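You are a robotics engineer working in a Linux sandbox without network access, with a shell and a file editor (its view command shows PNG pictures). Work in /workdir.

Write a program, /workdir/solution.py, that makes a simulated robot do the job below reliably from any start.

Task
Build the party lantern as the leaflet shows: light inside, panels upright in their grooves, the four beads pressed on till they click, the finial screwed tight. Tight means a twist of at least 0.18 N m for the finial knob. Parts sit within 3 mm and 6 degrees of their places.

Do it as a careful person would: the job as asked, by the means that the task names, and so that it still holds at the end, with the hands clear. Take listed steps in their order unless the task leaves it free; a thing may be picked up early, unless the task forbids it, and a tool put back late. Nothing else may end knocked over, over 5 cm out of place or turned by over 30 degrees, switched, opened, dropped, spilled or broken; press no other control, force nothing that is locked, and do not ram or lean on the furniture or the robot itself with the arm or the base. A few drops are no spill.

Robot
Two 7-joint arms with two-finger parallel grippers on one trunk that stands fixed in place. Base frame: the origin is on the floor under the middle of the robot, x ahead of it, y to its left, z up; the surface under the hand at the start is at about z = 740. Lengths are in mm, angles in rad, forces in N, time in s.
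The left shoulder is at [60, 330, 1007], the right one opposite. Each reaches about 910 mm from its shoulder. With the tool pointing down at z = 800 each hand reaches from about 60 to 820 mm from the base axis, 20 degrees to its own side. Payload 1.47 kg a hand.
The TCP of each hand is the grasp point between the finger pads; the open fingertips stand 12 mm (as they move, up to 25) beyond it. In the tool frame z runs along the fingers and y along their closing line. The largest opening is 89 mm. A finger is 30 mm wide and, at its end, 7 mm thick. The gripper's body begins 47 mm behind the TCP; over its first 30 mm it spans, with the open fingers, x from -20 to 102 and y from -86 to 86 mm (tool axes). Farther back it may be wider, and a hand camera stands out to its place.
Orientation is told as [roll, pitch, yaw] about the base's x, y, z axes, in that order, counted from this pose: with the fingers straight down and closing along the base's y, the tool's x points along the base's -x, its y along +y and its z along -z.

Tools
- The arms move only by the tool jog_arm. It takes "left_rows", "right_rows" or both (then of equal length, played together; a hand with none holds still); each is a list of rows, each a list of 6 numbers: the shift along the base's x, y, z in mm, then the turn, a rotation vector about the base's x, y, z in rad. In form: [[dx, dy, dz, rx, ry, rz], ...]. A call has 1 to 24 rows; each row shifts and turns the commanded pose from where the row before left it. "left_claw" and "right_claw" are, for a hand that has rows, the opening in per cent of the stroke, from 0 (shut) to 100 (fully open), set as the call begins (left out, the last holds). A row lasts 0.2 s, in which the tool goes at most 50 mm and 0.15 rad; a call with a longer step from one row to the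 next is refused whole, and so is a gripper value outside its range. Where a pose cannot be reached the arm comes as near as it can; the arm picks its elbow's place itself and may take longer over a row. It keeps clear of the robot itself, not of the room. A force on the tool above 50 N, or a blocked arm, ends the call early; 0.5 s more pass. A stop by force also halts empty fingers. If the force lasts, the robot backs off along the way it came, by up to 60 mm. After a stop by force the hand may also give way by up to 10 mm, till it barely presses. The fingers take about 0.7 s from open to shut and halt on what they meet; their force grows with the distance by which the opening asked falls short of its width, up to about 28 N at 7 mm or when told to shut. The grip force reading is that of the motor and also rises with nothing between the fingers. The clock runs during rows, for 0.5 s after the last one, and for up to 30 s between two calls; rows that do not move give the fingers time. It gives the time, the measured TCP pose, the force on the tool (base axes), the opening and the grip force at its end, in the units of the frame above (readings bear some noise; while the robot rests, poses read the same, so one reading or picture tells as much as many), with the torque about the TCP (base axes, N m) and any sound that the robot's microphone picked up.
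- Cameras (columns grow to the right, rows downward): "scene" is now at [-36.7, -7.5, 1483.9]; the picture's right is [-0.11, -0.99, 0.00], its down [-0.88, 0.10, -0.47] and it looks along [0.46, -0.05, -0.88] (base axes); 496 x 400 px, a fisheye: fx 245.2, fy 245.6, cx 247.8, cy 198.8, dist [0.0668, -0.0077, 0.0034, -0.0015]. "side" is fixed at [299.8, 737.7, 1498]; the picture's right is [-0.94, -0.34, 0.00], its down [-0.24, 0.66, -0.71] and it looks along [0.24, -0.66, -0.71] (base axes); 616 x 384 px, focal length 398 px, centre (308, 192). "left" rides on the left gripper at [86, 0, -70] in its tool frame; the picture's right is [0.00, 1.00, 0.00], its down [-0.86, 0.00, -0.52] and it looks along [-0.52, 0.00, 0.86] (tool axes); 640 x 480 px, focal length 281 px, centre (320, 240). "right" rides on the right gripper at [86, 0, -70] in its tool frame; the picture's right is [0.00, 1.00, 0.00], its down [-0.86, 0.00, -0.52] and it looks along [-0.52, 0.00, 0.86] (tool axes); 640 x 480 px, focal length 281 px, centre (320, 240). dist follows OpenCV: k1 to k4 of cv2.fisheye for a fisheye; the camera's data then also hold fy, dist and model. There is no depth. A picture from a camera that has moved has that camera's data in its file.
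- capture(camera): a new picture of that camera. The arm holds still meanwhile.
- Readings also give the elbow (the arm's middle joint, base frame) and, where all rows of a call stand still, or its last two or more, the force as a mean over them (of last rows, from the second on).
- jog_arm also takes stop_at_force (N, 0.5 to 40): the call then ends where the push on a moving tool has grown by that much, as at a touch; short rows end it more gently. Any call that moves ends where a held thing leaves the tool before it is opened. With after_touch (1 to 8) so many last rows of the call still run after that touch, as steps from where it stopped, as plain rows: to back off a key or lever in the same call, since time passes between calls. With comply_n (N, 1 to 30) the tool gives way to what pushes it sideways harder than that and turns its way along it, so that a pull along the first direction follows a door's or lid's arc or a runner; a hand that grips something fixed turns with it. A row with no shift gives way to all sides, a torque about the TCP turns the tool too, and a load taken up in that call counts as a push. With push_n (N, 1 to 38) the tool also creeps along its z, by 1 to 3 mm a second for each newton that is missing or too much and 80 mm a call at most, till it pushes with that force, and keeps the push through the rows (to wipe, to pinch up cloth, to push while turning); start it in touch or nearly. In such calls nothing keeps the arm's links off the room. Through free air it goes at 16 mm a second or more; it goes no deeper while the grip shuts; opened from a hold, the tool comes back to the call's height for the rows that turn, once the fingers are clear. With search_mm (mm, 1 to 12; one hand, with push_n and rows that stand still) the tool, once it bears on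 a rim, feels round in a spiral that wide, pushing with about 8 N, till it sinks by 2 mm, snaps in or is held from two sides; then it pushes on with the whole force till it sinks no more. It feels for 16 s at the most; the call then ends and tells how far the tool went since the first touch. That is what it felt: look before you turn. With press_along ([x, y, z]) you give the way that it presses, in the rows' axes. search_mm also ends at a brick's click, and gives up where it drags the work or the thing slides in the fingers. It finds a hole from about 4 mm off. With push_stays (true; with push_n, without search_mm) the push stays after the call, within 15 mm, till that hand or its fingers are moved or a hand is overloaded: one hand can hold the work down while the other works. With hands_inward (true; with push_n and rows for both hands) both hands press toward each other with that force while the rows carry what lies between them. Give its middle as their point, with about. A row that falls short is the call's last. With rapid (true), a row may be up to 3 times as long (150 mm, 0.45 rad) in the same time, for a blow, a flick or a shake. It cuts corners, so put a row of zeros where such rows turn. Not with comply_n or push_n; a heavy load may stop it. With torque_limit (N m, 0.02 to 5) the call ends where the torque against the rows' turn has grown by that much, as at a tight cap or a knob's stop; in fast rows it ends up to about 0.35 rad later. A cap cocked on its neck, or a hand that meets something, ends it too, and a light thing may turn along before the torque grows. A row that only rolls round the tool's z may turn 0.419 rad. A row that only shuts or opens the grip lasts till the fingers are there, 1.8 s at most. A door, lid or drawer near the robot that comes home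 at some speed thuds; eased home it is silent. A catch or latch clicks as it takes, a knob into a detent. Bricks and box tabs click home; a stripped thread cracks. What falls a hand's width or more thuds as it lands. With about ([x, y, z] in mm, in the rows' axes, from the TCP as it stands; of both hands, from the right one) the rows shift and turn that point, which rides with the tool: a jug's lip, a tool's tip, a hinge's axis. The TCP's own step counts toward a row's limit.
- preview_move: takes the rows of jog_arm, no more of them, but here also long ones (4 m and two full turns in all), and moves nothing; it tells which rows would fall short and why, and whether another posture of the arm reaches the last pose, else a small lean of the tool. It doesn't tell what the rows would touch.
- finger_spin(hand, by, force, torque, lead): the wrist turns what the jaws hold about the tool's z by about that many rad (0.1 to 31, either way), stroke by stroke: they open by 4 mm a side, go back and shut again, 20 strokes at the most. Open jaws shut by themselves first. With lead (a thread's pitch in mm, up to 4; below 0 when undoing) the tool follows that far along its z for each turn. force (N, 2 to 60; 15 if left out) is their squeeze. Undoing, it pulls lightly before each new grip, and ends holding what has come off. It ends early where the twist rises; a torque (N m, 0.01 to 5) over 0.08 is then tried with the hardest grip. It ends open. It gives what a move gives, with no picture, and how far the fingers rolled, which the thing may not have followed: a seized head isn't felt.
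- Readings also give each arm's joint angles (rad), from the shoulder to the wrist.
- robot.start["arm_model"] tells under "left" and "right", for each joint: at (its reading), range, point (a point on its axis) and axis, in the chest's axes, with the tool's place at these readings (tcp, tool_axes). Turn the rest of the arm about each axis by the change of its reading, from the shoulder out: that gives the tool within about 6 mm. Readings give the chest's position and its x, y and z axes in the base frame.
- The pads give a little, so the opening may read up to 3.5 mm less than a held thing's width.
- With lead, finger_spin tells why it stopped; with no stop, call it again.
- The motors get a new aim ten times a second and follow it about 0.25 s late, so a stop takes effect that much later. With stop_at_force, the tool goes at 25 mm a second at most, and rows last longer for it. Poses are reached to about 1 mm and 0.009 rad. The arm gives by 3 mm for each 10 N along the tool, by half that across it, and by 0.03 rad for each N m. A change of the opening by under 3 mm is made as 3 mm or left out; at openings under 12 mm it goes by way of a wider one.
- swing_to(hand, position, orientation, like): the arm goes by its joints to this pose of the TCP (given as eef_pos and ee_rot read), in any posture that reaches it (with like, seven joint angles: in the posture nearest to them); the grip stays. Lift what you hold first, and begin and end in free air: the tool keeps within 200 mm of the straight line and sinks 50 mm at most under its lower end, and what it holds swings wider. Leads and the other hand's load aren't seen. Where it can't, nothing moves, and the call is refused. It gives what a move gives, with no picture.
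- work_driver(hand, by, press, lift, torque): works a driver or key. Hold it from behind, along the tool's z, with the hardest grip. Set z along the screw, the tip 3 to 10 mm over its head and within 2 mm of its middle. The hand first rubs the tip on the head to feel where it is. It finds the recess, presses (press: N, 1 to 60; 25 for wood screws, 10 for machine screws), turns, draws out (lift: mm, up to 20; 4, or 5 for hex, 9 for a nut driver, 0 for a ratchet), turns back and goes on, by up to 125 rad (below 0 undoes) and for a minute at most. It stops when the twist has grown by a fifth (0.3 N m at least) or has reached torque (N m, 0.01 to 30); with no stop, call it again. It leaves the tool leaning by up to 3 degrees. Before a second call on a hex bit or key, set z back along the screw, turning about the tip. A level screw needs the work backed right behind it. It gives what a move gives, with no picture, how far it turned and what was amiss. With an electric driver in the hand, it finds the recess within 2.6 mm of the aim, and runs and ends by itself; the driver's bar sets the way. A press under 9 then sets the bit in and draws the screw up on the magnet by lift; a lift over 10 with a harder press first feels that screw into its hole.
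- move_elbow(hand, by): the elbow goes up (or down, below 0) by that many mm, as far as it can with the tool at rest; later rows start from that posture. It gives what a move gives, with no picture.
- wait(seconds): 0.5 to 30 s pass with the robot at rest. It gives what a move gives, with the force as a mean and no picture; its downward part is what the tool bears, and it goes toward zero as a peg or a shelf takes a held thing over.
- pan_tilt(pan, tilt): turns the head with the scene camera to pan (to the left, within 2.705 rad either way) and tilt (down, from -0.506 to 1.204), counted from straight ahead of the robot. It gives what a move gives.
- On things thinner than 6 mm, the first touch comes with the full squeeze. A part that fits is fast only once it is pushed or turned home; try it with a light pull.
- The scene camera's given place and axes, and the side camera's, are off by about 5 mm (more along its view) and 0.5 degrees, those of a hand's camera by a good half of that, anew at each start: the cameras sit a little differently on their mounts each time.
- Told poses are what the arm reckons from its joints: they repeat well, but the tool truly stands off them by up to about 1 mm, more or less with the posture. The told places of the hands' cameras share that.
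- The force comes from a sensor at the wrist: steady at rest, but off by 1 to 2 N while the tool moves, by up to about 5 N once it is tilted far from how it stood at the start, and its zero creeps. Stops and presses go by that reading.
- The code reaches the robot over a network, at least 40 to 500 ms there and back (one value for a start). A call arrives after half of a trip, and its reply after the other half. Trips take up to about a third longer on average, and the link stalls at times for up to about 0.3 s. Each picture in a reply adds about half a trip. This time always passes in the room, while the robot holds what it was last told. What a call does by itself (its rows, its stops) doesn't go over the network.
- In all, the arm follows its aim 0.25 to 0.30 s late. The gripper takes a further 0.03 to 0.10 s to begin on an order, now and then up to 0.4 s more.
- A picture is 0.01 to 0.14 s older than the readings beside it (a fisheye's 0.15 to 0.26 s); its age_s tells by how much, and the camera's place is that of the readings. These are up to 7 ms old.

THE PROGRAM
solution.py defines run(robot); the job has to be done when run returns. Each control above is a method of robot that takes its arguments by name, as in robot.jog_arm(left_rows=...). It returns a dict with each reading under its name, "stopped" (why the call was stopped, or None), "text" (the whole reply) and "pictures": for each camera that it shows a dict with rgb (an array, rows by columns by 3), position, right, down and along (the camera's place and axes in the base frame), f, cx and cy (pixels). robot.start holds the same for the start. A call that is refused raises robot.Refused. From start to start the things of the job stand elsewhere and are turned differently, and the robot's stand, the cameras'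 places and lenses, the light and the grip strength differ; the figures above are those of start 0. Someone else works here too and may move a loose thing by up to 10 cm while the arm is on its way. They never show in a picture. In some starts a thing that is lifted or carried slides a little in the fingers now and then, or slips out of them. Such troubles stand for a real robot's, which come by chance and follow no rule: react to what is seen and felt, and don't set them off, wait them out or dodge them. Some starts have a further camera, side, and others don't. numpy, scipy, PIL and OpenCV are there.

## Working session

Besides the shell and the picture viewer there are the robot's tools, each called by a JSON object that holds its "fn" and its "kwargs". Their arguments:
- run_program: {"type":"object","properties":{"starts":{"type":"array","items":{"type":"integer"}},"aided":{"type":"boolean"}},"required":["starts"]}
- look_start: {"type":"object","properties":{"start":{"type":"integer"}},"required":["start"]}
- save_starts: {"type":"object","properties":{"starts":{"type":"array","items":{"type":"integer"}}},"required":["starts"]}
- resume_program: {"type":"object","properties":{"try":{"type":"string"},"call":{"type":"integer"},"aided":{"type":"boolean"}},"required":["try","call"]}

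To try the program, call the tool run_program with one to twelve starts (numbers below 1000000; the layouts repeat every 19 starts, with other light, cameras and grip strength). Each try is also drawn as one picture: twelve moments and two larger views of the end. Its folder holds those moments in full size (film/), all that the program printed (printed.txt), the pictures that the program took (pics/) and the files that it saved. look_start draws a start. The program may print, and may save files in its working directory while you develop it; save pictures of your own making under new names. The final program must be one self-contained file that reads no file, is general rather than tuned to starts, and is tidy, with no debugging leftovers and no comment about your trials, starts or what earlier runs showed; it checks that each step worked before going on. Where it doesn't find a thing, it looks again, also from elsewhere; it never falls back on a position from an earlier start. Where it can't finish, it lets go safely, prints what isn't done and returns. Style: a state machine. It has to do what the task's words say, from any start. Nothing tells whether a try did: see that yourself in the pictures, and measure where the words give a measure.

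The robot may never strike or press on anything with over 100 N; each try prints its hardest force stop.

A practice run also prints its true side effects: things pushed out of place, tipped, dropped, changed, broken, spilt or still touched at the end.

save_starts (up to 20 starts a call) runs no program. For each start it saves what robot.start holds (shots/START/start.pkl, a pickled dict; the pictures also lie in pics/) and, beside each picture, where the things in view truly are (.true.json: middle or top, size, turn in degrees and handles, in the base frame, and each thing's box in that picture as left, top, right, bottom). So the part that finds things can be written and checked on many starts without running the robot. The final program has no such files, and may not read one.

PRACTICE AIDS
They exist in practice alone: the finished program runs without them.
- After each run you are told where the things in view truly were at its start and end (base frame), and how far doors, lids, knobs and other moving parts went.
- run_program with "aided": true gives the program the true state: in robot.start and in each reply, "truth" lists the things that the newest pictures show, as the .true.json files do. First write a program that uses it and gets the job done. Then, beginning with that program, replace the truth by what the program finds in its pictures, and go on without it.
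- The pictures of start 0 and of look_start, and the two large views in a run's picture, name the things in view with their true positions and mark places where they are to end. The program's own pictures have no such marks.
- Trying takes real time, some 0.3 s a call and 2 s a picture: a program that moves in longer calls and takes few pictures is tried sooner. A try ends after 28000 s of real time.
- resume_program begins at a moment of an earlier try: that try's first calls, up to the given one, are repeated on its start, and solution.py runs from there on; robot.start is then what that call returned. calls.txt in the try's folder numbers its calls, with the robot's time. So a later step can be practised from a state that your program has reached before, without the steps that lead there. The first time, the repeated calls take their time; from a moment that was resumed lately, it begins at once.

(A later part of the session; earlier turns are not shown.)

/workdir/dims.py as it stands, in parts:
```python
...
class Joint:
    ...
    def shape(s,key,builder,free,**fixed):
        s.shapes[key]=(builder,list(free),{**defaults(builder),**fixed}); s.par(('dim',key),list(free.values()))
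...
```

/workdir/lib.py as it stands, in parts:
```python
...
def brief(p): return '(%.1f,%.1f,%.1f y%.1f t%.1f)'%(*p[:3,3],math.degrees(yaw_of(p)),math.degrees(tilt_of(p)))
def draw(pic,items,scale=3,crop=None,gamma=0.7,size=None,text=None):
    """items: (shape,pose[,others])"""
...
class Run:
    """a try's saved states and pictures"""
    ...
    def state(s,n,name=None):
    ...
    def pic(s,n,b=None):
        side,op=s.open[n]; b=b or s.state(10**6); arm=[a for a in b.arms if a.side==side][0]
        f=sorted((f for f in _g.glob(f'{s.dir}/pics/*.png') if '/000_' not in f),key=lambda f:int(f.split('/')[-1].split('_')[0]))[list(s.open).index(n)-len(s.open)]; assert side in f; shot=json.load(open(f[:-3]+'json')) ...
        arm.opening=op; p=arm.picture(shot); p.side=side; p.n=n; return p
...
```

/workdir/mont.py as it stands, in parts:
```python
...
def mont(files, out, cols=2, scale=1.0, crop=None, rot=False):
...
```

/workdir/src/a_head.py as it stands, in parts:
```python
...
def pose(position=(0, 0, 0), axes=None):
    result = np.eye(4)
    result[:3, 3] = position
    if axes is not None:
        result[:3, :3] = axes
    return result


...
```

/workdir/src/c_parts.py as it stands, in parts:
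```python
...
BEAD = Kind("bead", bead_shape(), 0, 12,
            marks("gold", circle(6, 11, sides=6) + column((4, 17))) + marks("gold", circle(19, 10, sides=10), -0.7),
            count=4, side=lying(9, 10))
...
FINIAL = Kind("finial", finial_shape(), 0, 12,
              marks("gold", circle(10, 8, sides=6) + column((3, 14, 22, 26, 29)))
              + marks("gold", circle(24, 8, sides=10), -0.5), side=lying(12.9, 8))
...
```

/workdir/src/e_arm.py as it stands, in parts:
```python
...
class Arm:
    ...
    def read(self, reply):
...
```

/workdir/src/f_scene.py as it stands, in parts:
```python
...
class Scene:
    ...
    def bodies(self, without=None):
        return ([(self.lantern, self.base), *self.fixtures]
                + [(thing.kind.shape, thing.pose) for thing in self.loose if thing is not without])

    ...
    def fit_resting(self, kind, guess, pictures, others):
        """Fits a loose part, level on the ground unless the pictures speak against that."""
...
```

```bash
cd /workdir && python3 lg.py 011_start13 258 290 -w 200; python3 lg.py 011_start13 362 396 -w 200
```

```text
# 011_start13
 track top frame (587.4,-171.1,747.5 y90.6 t0.1) 0.87 314 moved 1.30
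== grasp call 258 clock 516 real 3367 cpu 67 top frame 8 tries 1
259 R[0.415 0.916 -9.9 -0 -0.001 -0.006]x1 -> t516.9 [641.1 -170.3 809.3] [-0.002 -0.002 1.6] F[0.1 0.1 -0.2] T[-0.03 0 0.03] o52.5
260 R[0 0 -35.0 0 0 0]x4 saf=6 -> t519.3 [641.1 -170.5 774.0] [-0.002 -0.002 1.6] F[-0.2 0.3 0.1] T[-0.06 -0.02 0.02] o52.5
 track top frame (587.1,-170.8,747.6 y90.7 t0.1) 0.82 229 moved 0.44
262 R[0 0 0 0 0 0]x1 c0.00 -> t521.2 [641.1 -170.4 774.4] [-0.002 -0.002 1.6] F[-0.4 0.2 0.3] T[-0.06 -0.09 0.01] o36.8
263 R[0 0 28.0 0 0 0]x2 saf=20 -> t523.0 [640.9 -170.2 801.9] [-0.003 -0.002 1.6] F[-0.1 0.3 -1.2] T[-0.04 -0.08 0.03] o36.8
264 R[0 0 17.0 -0 0 -0]x1 -> t523.9 [640.9 -170.5 819.1] [-0.003 -0.002 1.6] F[0.1 0.3 -1.3] T[-0.04 -0.07 0.02] o36.8
 TRUTH top frame [588.0, -171.0, 800.0] y-89.0 t0.0
 held (-1.1,53.6,26.7 y0.4 t0.2) 0.84 0.77 232
== carry call 265 clock 524 real 3405 cpu 68 top frame 8 tries 1
266 R[-94.5 246.5 110.0 -0 0.001 1.3]x16 -> t525.8 [640.5 -169.8 949.1] [-0.005 -0.001 1.6] F[-0.3 0.4 0] T[-0.04 -0.05 0.02] o0.0 STOP stopped in row 4 (right hand): the held thing left the tool; the
 TROUBLE the right arm was stopped: stopped in row 4 (right hand): the held thing left the tool; the commanded pose is now the measured one
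== recover call 266 clock 526 real 3416 cpu 68 top frame 8 tries 2
267 R[0 0 0 0 0 0]x1 c56.97 -> t527.1 [640.5 -170.1 949.2] [-0.005 -0.001 1.6] F[-0.2 0.2 0] T[-0.02 -0.04 0.02] o50.8
268 R[0 0 55.0 0 0 0]x2 -> t528.2 [640.3 -170.2 1003.9] [-0.005 -0.001 1.6] F[-0.1 0.4 -0.4] T[-0.05 -0.03 0.02] o50.8
== choose call 268 clock 528 real 3423 cpu 68 top frame 8 tries 2
== search call 268 clock 528 real 3423 cpu 68 top frame 8 tries 2
269 R[-52.7 -18.8 -90.1 -0.001 0.005 0.027]x5 c100.00 -> t530.1 [587.9 -189.3 914.1] [0.002 -0.003 1.6] F[-0.4 0.1 0] T[-0.01 -0.06 0.03] o88.9
 TRUTH top frame [588.0, -172.0, 755.0] y-90.0 t0.0
 found top frame (588.0,-172.1,749.0 y-0.0 t0.0) 0.89
== choose call 270 clock 530 real 3432 cpu 69 top frame 8 tries 2
 plan top frame right 0.66 lean 0.00 0.00 (641.6,-172.1,774.2 y90.0 t0.0) (545.5,76.3,895.9 y162.3 t0.3) ok
== approach call 272 clock 530 real 3437 cpu 69 top frame 8 tries 2
273 R[53.9 16.5 -94.8 -0 0 -0.039]x5 c56.97 -> t534.0 [641.8 -172.4 819.1] [0.002 -0.002 1.6] F[0 0.4 0.2] T[-0.06 -0.02 0.03] o50.8
 track top frame (586.8,-171.9,747.3 y-0.1 t0.1) 0.87 316 moved 1.24
== grasp call 274 clock 534 real 3444 cpu 69 top frame 8 tries 3
275 R[-1.3 0.071 -9.9 -0 -0.001 -0.002]x1 -> t535.1 [640.3 -172.4 808.8] [0.002 -0.002 1.6] F[-0.3 0.1 0.4] T[-0.02 -0.05 0.03] o50.8
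276 R[0 0 -35.0 0 0 0]x4 saf=6 -> t537.6 [640.2 -172.4 774.8] [0.002 -0.002 1.6] F[-0.2 0.2 0.1] T[-0.04 -0.03 0.02] o50.8
 track top frame (586.8,-171.0,747.7 y-0.2 t0.1) 0.78 231 moved 0.88
278 R[0 0 0 0 0 0]x1 c0.00 -> t539.7 [640.4 -172.4 774.0] [0 -0.002 1.6] F[-0.5 0.3 0.2] T[-0.12 -0.07 -0.02] o37.1
279 R[0 0 28.0 0 0 0]x2 saf=20 -> t541.8 [640.6 -172.7 802.5] [0 -0.002 1.6] F[-0.1 0.2 0] T[-0.04 -0.02 0.01] o0.0 STOP stopped in row 2 (right hand): the held thing left the tool; the comma
 TROUBLE the top frame did not come up
== recover call 279 clock 542 real 3482 cpu 69 top frame 8 tries 4
280 R[0 0 0 0 0 0]x1 c56.97 -> t543.1 [640.5 -172.8 802.3] [0 -0.002 1.6] F[-0.1 0.2 0] T[-0.04 -0.01 0.02] o50.8
281 R[0 0 55.0 0 0 0]x2 -> t544.1 [640.4 -172.5 857.1] [-0.002 -0.002 1.6] F[0.1 0.4 0] T[-0.06 0 0.01] o50.8
== choose call 281 clock 544 real 3489 cpu 69 top frame 8 tries 4
== search call 281 clock 544 real 3489 cpu 69 top frame 8 tries 4
282 R[-53.2 -17.9 56.5 -0.002 -0 0.028]x6 c100.00 -> t546.0 [587.2 -190.5 913.4] [-0.003 -0.003 1.6] F[0.1 0.3 0.2] T[-0.06 0 0.02] o88.9
 TRUTH top frame [590.0, -171.0, 755.0] y-91.0 t0.0
 found top frame (589.1,-171.6,749.0 y-1.0 t0.0) 0.90
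== choose call 283 clock 546 real 3496 cpu 70 top frame 8 tries 4
 plan top frame right 0.26 lean 0.00 0.00 (642.8,-172.5,774.2 y89.0 t0.0) (545.5,76.3,895.9 y162.3 t0.3) ok
== approach call 285 clock 546 real 3501 cpu 70 top frame 8 tries 4
286 R[55.4 18.1 -94.8 -0 0 -0.041]x5 c56.97 -> t549.3 [643.2 -172.2 819.7] [-0.004 0.001 1.6] F[-0.3 0.3 0.4] T[-0.04 -0.05 0.01] o50.8
 track top frame (587.9,-170.9,747.3 y-1.0 t0.1) 0.87 314 moved 1.41
== grasp call 287 clock 549 real 3506 cpu 71 top frame 8 tries 5
288 R[-1.3 0.605 -9.9 -0 -0.001 -0.001]x1 -> t550.4 [641.6 -171.5 809.0] [-0.004 0.001 1.6] F[-0.1 0.3 0.2] T[-0.05 -0.02 0.02] o50.8
289 R[0 0 -35.0 0 0 0]x4 saf=6 -> t552.8 [641.8 -171.2 774.4] [-0.004 0 1.6] F[0 0.2 0.4] T[-0.03 -0.02 0.03] o50.8
 track top frame (587.8,-170.3,747.6 y-1.0 t0.1) 0.84 229 moved 0.61
# 011_start13
362 L[-197.8 404.5 106.6 0.006 0.005 1.1]x17 -> t656.6 [299.5 500.8 1089.8] [-0.003 -0.005 2.6] F[-0.1 -0.2 -0.3] T[0.06 -0.04 -0.01] o31.8
363 R[155.6 153.0 -251.0 -0 -0 0.544]x13 c100.00 -> t659.9 [456.4 -347.2 839.0] [0.002 -0.003 2.1] F[-0.4 0.3 0.2] T[-0.04 -0.08 0.01] o88.9
365 R[-6.0 -19.6 0 -0 -0 1.6]x14 c100.00 -> t663.6 [450.8 -367.1 838.8] [0 -0.002 -2.6] F[0 0.4 -0.1] T[-0.07 0 0.01] o88.9
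 inspected bead (464.1,-369.9,764.8 y80.8 t94.8) 0.54 112 headroom 5.66
== choose call 366 clock 664 real 4125 cpu 79 bead 5 tries 0
 plan bead right 6.17 lean 80.00 0.40 (465.6,-348.2,779.4 y-94.0 t14.8) (500.6,-317.6,776.4 y-150.0 t61.7) ok
== approach call 368 clock 664 real 4140 cpu 83 bead 5 tries 0
369 R[16.0 18.4 -14.6 -0.248 0.147 1.0]x11 c35.96 -> t671.5 [465.9 -349.0 824.5] [0.002 -0.262 -1.6] F[0 0.1 0.1] T[-0.01 -0.01 0.01] o31.5
 track bead (463.9,-367.7,764.9 y80.2 t94.8) 0.59 62 moved 2.27
== grasp call 370 clock 672 real 4148 cpu 83 bead 5 tries 1
371 R[-0.043 2.2 -10.0 -0 -0.001 -0.011]x1 -> t672.6 [466.0 -347.1 814.6] [0.002 -0.262 -1.7] F[-0.2 0.3 0.4] T[-0.04 -0.05 0.03] o31.5
372 R[0 0 -35.0 0 0 0]x4 saf=6 -> t675.0 [466.8 -345.5 786.0] [0.003 -0.262 -1.6] F[-0.4 0.7 2.7] T[-0.07 -0.09 0.02] o31.5 STOP stopped in row 4 (right hand): the force on the tool changed by as muc
 TROUBLE the fingers met something beside the bead
== recover call 372 clock 675 real 4168 cpu 83 bead 5 tries 2
373 R[0 0 0 0 0 0]x1 c35.96 -> t675.9 [466.7 -346.6 785.9] [0.003 -0.262 -1.7] F[-0.2 0.6 3.3] T[-0.09 -0.09 0.02] o31.5
374 R[0 0 70.0 0 0 0]x2 -> t677.0 [466.7 -346.9 855.9] [0.005 -0.259 -1.7] F[0.2 0.2 0.3] T[-0.02 -0.01 0.01] o31.5
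== choose call 374 clock 677 real 4184 cpu 83 bead 5 tries 2
== inspect call 374 clock 677 real 4184 cpu 83 bead 5 tries 2
375 R[-5.8 -25.8 -17.0 0.26 -0.041 -0.179]x5 c100.00 -> t678.7 [460.1 -372.0 838.1] [-0.005 0 -1.8] F[-0.4 0.4 0.2] T[-0.07 -0.07 0.01] o88.9
377 R[-10.3 17.6 0 0 -0 -1.6]x14 c100.00 -> t682.4 [450.0 -354.4 838.4] [0 0 2.9] F[-0.2 0.1 -0.2] T[-0.02 -0.04 0.01] o88.9
 inspected bead (464.3,-362.7,755.7 y5.8 t18.8) 0.51 117 headroom 3.98
== choose call 378 clock 682 real 4204 cpu 84 bead 5 tries 2
 plan bead right 2.53 lean 10.00 0.20 (466.7,-368.5,784.4 y135.3 t9.5) (457.6,-8.8,912.5 y-154.3 t9.9) ok
== approach call 380 clock 682 real 4218 cpu 87 bead 5 tries 2
381 R[16.0 -14.8 -9.6 0.149 0.085 -0.527]x7 c35.96 -> t689.2 [466.0 -369.6 828.6] [-0.086 -0.141 2.4] F[-0.4 0.1 0.1] T[-0.02 -0.07 0] o31.8
 track bead (463.3,-365.3,755.7 y6.3 t18.8) 0.56 57 moved 2.77
== grasp call 382 clock 689 real 4225 cpu 87 bead 5 tries 3
383 R[-0.958 -2.5 -10.0 -0.001 0.002 0.001]x1 -> t690.3 [465.2 -371.6 818.5] [-0.088 -0.141 2.4] F[-0.3 0.4 0.1] T[-0.07 -0.06 0] o31.8
384 R[0 0 -35.0 0 0 0]x4 saf=6 -> t692.6 [466.4 -370.8 790.5] [-0.089 -0.141 2.4] F[0.4 0.7 1.3] T[-0.01 -0.07 0] o31.8 STOP stopped in row 4 (right hand): the force on the tool changed by as muc
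 TROUBLE the fingers met something beside the bead
== recover call 384 clock 693 real 4239 cpu 87 bead 5 tries 4
385 R[0 0 0 0 0 0]x1 c35.96 -> t693.6 [465.3 -371.7 791.2] [-0.087 -0.141 2.4] F[0.4 0.7 1.6] T[-0.01 -0.09 -0.01] o31.8
386 R[0 0 70.0 0 0 0]x2 -> t694.7 [464.7 -371.8 860.7] [-0.087 -0.138 2.4] F[-0.2 0.4 0.1] T[-0.05 -0.05 0.01] o31.8
== choose call 386 clock 695 real 4257 cpu 87 bead 5 tries 4
== inspect call 386 clock 695 real 4257 cpu 87 bead 5 tries 4
387 R[-11.0 11.8 -21.5 -0.16 -0.046 0.099]x4 c100.00 -> t696.2 [454.2 -360.5 839.1] [0.007 -0.004 2.5] F[-0.1 0.4 0.1] T[-0.07 -0.03 0.01] o88.5
389 R[2.2 -20.4 0 -0 0 1.6]x14 c100.00 -> t699.9 [457.2 -380.5 839.3] [0.003 0.003 -2.3] F[-0.5 0.3 0.3] T[-0.05 -0.09 0.01] o88.5
 inspected bead (464.0,-364.6,753.3 y1.7 t23.9) 0.56 104 headroom 1.77
== choose call 390 clock 700 real 4275 cpu 88 bead 5 tries 4
 plan bead right 2.88 lean 0.00 0.00 (469.7,-374.1,778.4 y-134.5 t23.9) (460.7,-7.3,910.8 y-79.3 t0.1) ok
== approach call 392 clock 700 real 4285 cpu 90 bead 5 tries 4
393 R[13.8 5.3 -12.6 0.35 0.227 -0.095]x6 c35.96 -> t705.0 [470.9 -375.7 826.5] [-0.403 0.103 -2.4] F[-0.4 0.2 0.4] T[-0.06 -0.08 -0.01] o32.5
 track bead (463.2,-363.7,753.3 y1.3 t23.9) 0.42 58 moved 1.20
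== choose call 394 clock 705 real 4292 cpu 90 bead 5 tries 5
== inspect call 394 clock 705 real 4292 cpu 90 bead 5 tries 5
395 R[-169.7 -125.9 263.6 -0.389 -0.16 -0.334]x14 -> t708.8 [300.2 -501.7 1090.0] [0.005 0 -2.7] F[-0.1 0.3 -0.2] T[-0.06 -0.03 0.01] o32.5
396 L[32.2 -358.3 -251.0 -0 -0 -1.3]x17 c100.00 -> t712.9 [331.5 142.5 838.8] [0 -0.005 1.3] F[0 0.2 -0.1] T[0.01 -0.03 0] o88.5
```

```bash
cd /workdir && python3 lg.py 011_start13 -g 'found (bead|finial)|inspected (bead|finial)' -w 120;  python3 lg.py 011_start13 524 540 -w 200; grep -h -A1 -B0 'lowered' runs/011*/log.txt >/dev/null; python3 - <<'EOF'
import re,glob,collections
D=collections.defaultdict(list)
for f in sorted(glob.glob('/workdir/runs/011*/log.txt')):
    cur=None
    for l in open(f):
        m=re.match(r'== seat call \d+ .* cpu \d+ (.*) \d+ tries',l)
        if m: cur=[]; D[m[1]].append(cur)
        m=re.match(r'\s+(seated|searched) (\S+)',l)
        if m: cur.append(('' if m[1]=='seated' else 's')+'%.0f'%float(m[2]))
for k,v in D.items(): print(k,' | '.join(' '.join(c) for c in v))
EOF
```

```text
# 011_start13
22  found bead (379.4,141.0,749.0 y-3.3 t0.0) 0.67
22  found bead (328.9,-8.3,740.0 y-4.4 t0.0) 0.66
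22  found bead (322.8,136.1,747.6 y-51.3 t97.6) 0.55
22  found bead (460.1,-369.9,758.0 y77.1 t90.0) 0.54
333  inspected bead (329.3,-10.1,740.0 y-12.5 t0.0) 0.87 95 headroom 0.00
366  inspected bead (464.1,-369.9,764.8 y80.8 t94.8) 0.54 112 headroom 5.66
378  inspected bead (464.3,-362.7,755.7 y5.8 t18.8) 0.51 117 headroom 3.98
390  inspected bead (464.0,-364.6,753.3 y1.7 t23.9) 0.56 104 headroom 1.77
399  inspected bead (326.3,127.6,740.0 y-8.9 t0.0) 0.84 109 headroom 0.00
430  found finial (462.1,-365.3,748.3 y-1.5 t12.4) 0.63
442  found bead (357.7,217.3,758.0 y-55.0 t90.0) 0.85
447  inspected bead (360.1,209.3,749.0 y-0.1 t0.0) 0.82 109 headroom 0.00
527  inspected finial (462.6,-362.7,754.9 y-7.0 t21.7) 0.49 157 headroom 2.04
540  inspected finial (464.0,-364.5,754.4 y-0.6 t13.6) 0.50 151 headroom 2.98
546  found finial (467.3,-365.2,749.0 y5.6 t0.0) 0.59
550  inspected finial (466.9,-365.2,749.0 y2.1 t0.0) 0.40 145 headroom 0.00
552  found finial (463.3,-361.5,751.3 y0.5 t15.5) 0.53
556  inspected finial (463.3,-364.3,754.2 y1.3 t16.3) 0.47 154 headroom 2.24
569  inspected finial (458.2,-365.3,761.9 y3.3 t90.0) 0.62 164 headroom 0.00
592  inspected finial (475.6,-215.3,750.6 y2.5 t2.9) 0.68 149 headroom 1.09
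# 011_start13
524 R[-79.1 -398.1 -204.6 0 0 -0.735]x16 c100.00 -> t905.6 [452.0 -371.7 838.9] [0.002 -0.005 -2.6] F[-0.2 0.6 0] T[-0.1 -0.05 0.01] o88.9
526 R[5.9 19.8 -0 0 -0 -1.6]x14 c100.00 -> t909.4 [459.7 -353.0 838.7] [0.005 0 2.1] F[-0.3 0.1 -0.2] T[-0.04 -0.07 0] o88.9
 inspected finial (462.6,-362.7,754.9 y-7.0 t21.7) 0.49 157 headroom 2.04
== choose call 527 clock 909 real 5475 cpu 104 finial 1 tries 0
 plan finial right 1.23 lean 0.00 0.00 (472.0,-366.4,780.3 y143.9 t21.7) (532.3,25.8,1004.6 y160.5 t0.2) ok
== approach call 529 clock 909 real 5478 cpu 104 finial 1 tries 0
530 R[12.9 -13.5 -1.8 0.217 0.322 0.445]x6 c44.72 -> t912.5 [471.8 -366.0 837.5] [0.101 -0.366 2.5] F[0 0.2 0.1] T[-0.06 -0.02 0.01] o39.9
 track finial (462.3,-363.1,754.7 y-4.4 t21.7) 0.46 74 moved 0.51
== grasp call 531 clock 912 real 5484 cpu 104 finial 1 tries 1
532 R[-0.158 0.031 -10.0 -0.015 0.005 0.006]x1 -> t913.6 [472.3 -366.6 827.4] [0.119 -0.363 2.5] F[-0.4 -0.3 0] T[-0.04 -0.1 -0.02] o39.9
533 R[0 0 -47.0 0 0 0]x5 saf=6 -> t916.7 [472.1 -366.3 780.8] [0.123 -0.361 2.5] F[-0.2 0.3 0.1] T[-0.07 -0.05 0] o39.9
 track finial (462.4,-363.5,754.9 y-6.8 t21.7) 0.33 87 moved 0.39
 TROUBLE the finial is not between the fingers
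== recover call 534 clock 917 real 5500 cpu 104 finial 1 tries 2
535 R[0 0 0 0 0 0]x1 c44.83 -> t917.9 [472.1 -366.3 781.0] [0.123 -0.361 2.5] F[-0.1 0.2 0.1] T[-0.06 -0.04 0] o39.9
536 R[0 0 70.0 0 0 0]x2 -> t918.9 [472.0 -367.1 851.1] [0.122 -0.359 2.5] F[-0.4 -0.2 0] T[-0.02 -0.06 -0.02] o39.9
== choose call 536 clock 919 real 5507 cpu 104 finial 1 tries 2
== inspect call 536 clock 919 real 5507 cpu 104 finial 1 tries 2
537 R[-15.5 9.2 -11.3 -0.113 -0.361 0.041]x5 c100.00 -> t920.6 [456.2 -357.0 838.9] [-0.002 -0.007 2.6] F[-0.3 0.3 0.1] T[-0.06 -0.06 0.01] o88.9
539 R[4.3 -20.2 0 0 0 1.6]x14 c100.00 -> t924.3 [460.4 -377.9 838.9] [-0.002 0.002 -2.1] F[-0.6 0.3 0] T[-0.07 -0.11 0.01] o88.9
 inspected finial (464.0,-364.5,754.4 y-0.6 t13.6) 0.50 151 headroom 2.98
== choose call 540 clock 924 real 5523 cpu 105 finial 1 tries 2
light 1 | 1 | 2 | 1 | 1 | 1 | 1 | 1 | 1 | 1 | 1 | 1
post -0 | -1 | -0 | -0 | 1 | 0 | -1 | 0 | -2 | -3 | 11 s10 9 s9 | 5 s5 5 s4 | -0 | -1 | -1 | -1 | 2 | -1 | 130 s50 0 | 134 s54 3 s3 3 s2 | 3 s3 3 s3 | -0 | 0 | 0 | 1 | -0 | 0 | -0 | -0 | -0 | 128 s48 -0 | 129 s49 -1 | 130 s50 -0 | 129 s50 0 | -1 | -1 | -1 | -1 | -0 | -1 | -0 | 0 | -1 | -1 | -1 | -1 | 1 | 0 | -0 | 0
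panel 1 | 98 s19 -0 | 0 | 1 | -1 | -2 | -2 | -2 | -0 | 5 s4 4 | 3 s3 2 | 0 | 0 | 98 s17 -0 | 101 s95 94 s93 91 | 93 s87 85 s63 43 | 56 s50 36 | 37 s17 17 | 0 | 97 s17 -1 | 0 | 4 s3 2 | -1 | -2 | -1 | -2 | -0 | -0 | -0 | -1 | 1 | 98 s19 -1 | 0 | 1 | 1 | 98 s18 -2 | -0 | 101 s99 99 | 118 s93 93 | 116 s90 90 | 116 s91 91 | 116 s91 92 | 116 s92 92 | 116 s92 92 s91 | 116 s92 92 | 116 s93 92 | 0 | -0 | -1 | -0 | -1 | -0 | 0 | 0 | -0 | -2 | -0 | -2
top frame 20 s0 -0 | -1 | -0 | 0 | 0 | 21 s0 0 | -0 | -0 | 1
bead 2 | 2 | 1 | 1 | 1 | 9 | 7 | 2 | 1 | 8 | 0 | 9 | 1 | 1 | 2 | 1 | 1 | 10 s-0 0 | 10 s1 1 | 10 s2 2 | 7 | 0 | 1 | 1 | 8 | 1 | 2 | 1 | 1 | 0 | 1
large roof 0 | -0 | -0 | -0 | 0
small roof -0 | -0 | 0 | 0 | -0
finial 9 | 11 s8 8 | 8 | 8 | 7
```

```bash
cd /workdir && cat > t6.py <<'EOF'
from lib import *
import re,glob
ims=[]
for d in sorted(glob.glob('runs/01[01]*')):
    name=d[5:]; r=Run(name); L=open(d+'/log.txt').read().split('\n'); n=0; caps=[]
    for l in L:
        m=re.match(r'(\d+) capture',l)
        if m: caps.append(int(m[1]))
        m=re.match(r'\s+inspected (bead|finial) \(([-\d.]+),([-\d.]+),([-\d.]+) y(\S+) t(\S+)\) (\S+)',l)
        if m and (float(m[7])<0.8 or m[1]=='finial'):
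            st=r.state(caps[-2],'inspect'); sc=st.scene; thing=st.thing
            sc.loose=[t for t in sc.loose if t is thing or np.linalg.norm(t.middle-thing.middle)>20]
            pics=[r.pic(c) for c in caps[-2:]]
            t0=time.time()
            out=[(k,sc.fit_resting(k,pose(thing.middle,thing.pose[:3,:3])@pose(-k.shape.middle),pics,sc.bodies(thing))) for k in (BEAD,FINIAL)]
            print(name,caps[-1],'was',m[1],m[7],'t'+m[6],'|',' '.join('%s %s %.2f'%(k.name,brief(f.pose),f.support) for k,f in out),'%.1fs'%(time.time()-t0))
            k,f=max(out,key=lambda o:o[1].support)
            if k is FINIAL and len(ims)<16: ims+=[draw(p,[(k.shape,f.pose)],size=300,text=f'{name} {p.n}') for p in pics]
mont(ims,'v/a.png',4)
EOF
python3 t6.py
```

```text
010_start12 304 was bead 0.78 t0.0 | bead (450.6,473.4,749.0 y-4.3 t0.0) 0.96 finial (453.2,474.5,749.0 y15.8 t0.0) 0.14 0.2s
010_start12 465 was finial 0.92 t90.0 | bead (440.8,6.1,758.0 y54.0 t90.0) 0.61 finial (456.3,17.7,761.9 y-150.3 t90.0) 0.90 0.7s
010_start12 489 was finial 0.73 t0.0 | bead (533.0,-74.3,749.0 y-101.3 t0.0) 0.23 finial (534.9,-75.7,749.0 y-5.8 t0.0) 0.24 0.2s
011_start0 314 was bead 0.44 t0.0 | bead (332.4,378.1,749.0 y159.3 t90.0) 0.78 finial (324.9,379.7,740.0 y-68.2 t0.0) 0.19 0.5s
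011_start0 321 was bead 0.58 t13.8 | bead (332.3,377.5,749.0 y157.4 t90.0) 0.79 finial (324.9,381.2,740.0 y3.1 t0.0) 0.23 0.4s
011_start0 330 was bead 0.58 t7.0 | bead (332.6,377.9,749.0 y158.2 t90.0) 0.77 finial (325.2,380.0,740.0 y-72.1 t0.0) 0.20 0.5s
011_start0 336 was bead 0.66 t33.4 | bead (332.5,377.5,749.0 y155.8 t90.0) 0.77 finial (325.3,381.6,740.0 y160.3 t0.0) 0.28 0.6s
011_start0 342 was bead 0.69 t15.6 | bead (332.6,377.6,749.0 y157.9 t90.0) 0.75 finial (325.0,381.1,740.0 y-10.7 t0.0) 0.25 0.5s
011_start1 259 was bead 0.00 t0.0 | bead (319.8,47.9,749.0 y-0.7 t0.0) 0.00 finial (319.8,47.9,749.0 y-0.7 t0.0) 0.00 0.2s
011_start1 351 was bead 0.68 t58.2 | bead (231.3,60.1,749.0 y-179.8 t90.0) 0.80 finial (208.6,66.7,752.9 y-20.5 t90.0) 0.20 0.4s
011_start1 357 was bead 0.64 t54.7 | bead (231.6,60.1,749.0 y180.0 t90.0) 0.84 finial (222.9,58.7,740.0 y0.9 t0.0) 0.23 0.4s
011_start1 363 was bead 0.66 t56.0 | bead (231.5,60.2,749.0 y-178.7 t90.0) 0.85 finial (208.4,66.0,752.9 y-18.8 t90.0) 0.21 0.5s
011_start1 369 was bead 0.68 t56.9 | bead (231.5,60.1,749.0 y-179.8 t90.0) 0.82 finial (222.7,60.6,740.0 y-21.3 t0.0) 0.21 0.4s
011_start13 366 was bead 0.54 t94.8 | bead (472.0,-359.8,758.0 y170.3 t90.0) 0.53 finial (464.2,-360.3,749.0 y5.1 t0.0) 0.45 0.8s
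011_start13 378 was bead 0.51 t18.8 | bead (456.0,-359.6,758.0 y-4.6 t90.0) 0.52 finial (468.6,-373.0,761.9 y94.5 t90.0) 0.37 0.8s
011_start13 390 was bead 0.56 t23.9 | bead (474.1,-365.4,758.0 y-178.5 t90.0) 0.56 finial (466.8,-364.5,749.0 y-76.1 t0.0) 0.50 0.8s
011_start13 527 was finial 0.49 t21.7 | bead (456.5,-364.9,758.0 y2.7 t90.0) 0.52 finial (463.0,-362.1,753.8 y-2.3 t17.1) 0.47 0.8s
011_start13 540 was finial 0.50 t13.6 | bead (469.1,-372.6,758.0 y101.9 t90.0) 0.51 finial (457.2,-363.0,761.9 y-0.6 t90.0) 0.51 0.8s
011_start13 550 was finial 0.40 t0.0 | bead (474.9,-361.7,758.0 y-155.9 t90.0) 0.54 finial (457.3,-363.0,761.9 y-0.3 t90.0) 0.52 0.8s
011_start13 556 was finial 0.47 t16.3 | bead (468.6,-360.6,761.4 y1.2 t12.7) 0.62 finial (463.2,-363.3,754.5 y7.1 t15.8) 0.49 0.8s
011_start13 569 was finial 0.62 t90.0 | bead (465.2,-366.9,763.3 y9.9 t31.5) 0.66 finial (457.3,-364.1,761.9 y2.3 t90.0) 0.52 0.8s
011_start13 592 was finial 0.68 t2.9 | bead (468.3,-208.5,758.0 y-14.9 t90.0) 0.51 finial (475.3,-214.0,749.0 y28.5 t0.0) 0.81 0.4s
011_start15 423 was finial 0.71 t90.0 | bead (533.6,-449.9,749.0 y-50.9 t90.0) 0.36 finial (524.2,-446.9,752.9 y-35.2 t90.0) 0.75 0.7s
011_start15 445 was finial 0.82 t1.0 | bead (531.4,-310.1,756.9 y33.8 t4.2) 0.60 finial (526.0,-311.8,749.0 y17.3 t0.0) 0.83 0.4s
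011_start16 420 was finial 0.33 t90.0 | bead (535.5,-215.3,758.0 y54.1 t90.0) 0.49 finial (533.8,-202.2,761.9 y-34.9 t90.0) 0.37 0.8s
011_start16 432 was finial 0.53 t10.4 | bead (534.6,-215.0,758.0 y52.2 t90.0) 0.52 finial (541.3,-206.0,752.5 y-6.1 t9.4) 0.54 0.8s
011_start16 442 was finial 0.84 t90.0 | bead (550.9,-212.7,749.0 y-2.6 t0.0) 0.38 finial (535.9,-200.8,761.9 y-36.3 t90.0) 0.79 0.4s
011_start16 463 was finial 0.83 t0.0 | bead (506.5,-115.0,758.0 y22.6 t90.0) 0.53 finial (513.6,-113.7,749.0 y72.8 t0.0) 0.86 0.4s
011_start17 387 was bead 0.78 t0.0 | bead (318.2,274.2,749.0 y2.5 t0.0) 0.91 finial (326.6,263.0,761.9 y110.0 t90.0) 0.12 0.4s
011_start17 462 was finial 0.87 t70.6 | bead (270.2,-91.8,749.0 y-0.6 t90.0) 0.49 finial (261.0,-94.6,758.8 y1.6 t111.1) 0.86 0.7s
011_start17 484 was finial 0.87 t0.0 | bead (480.9,-86.1,749.0 y64.5 t0.0) 0.30 finial (482.4,-83.6,749.0 y63.3 t0.0) 0.29 0.1s
011_start5 362 was bead 0.55 t90.0 | bead (227.1,234.8,740.0 y-2.9 t0.0) 0.89 finial (229.5,217.1,752.9 y103.7 t90.0) 0.15 0.4s
011_start5 366 was bead 0.45 t102.4 | bead (227.3,234.8,740.0 y-0.6 t0.0) 0.87 finial (213.6,248.9,752.9 y-50.1 t90.0) 0.20 0.4s
011_start5 372 was bead 0.57 t78.9 | bead (227.3,234.8,740.0 y-2.4 t0.0) 0.90 finial (240.4,224.9,752.9 y132.9 t90.0) 0.12 0.4s
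011_start5 378 was bead 0.36 t90.0 | bead (227.3,234.8,740.0 y-3.6 t0.0) 0.89 finial (225.1,254.7,752.9 y-80.0 t90.0) 0.19 0.4s
011_start8 450 was finial 0.81 t90.0 | bead (235.1,-332.5,758.0 y-75.1 t90.0) 0.43 finial (239.0,-321.6,761.9 y-88.2 t90.0) 0.82 0.4s
011_start8 472 was finial 0.85 t1.1 | bead (448.0,-283.3,758.0 y-6.9 t90.0) 0.51 finial (461.6,-278.0,749.0 y57.8 t0.0) 0.24 0.4s
```

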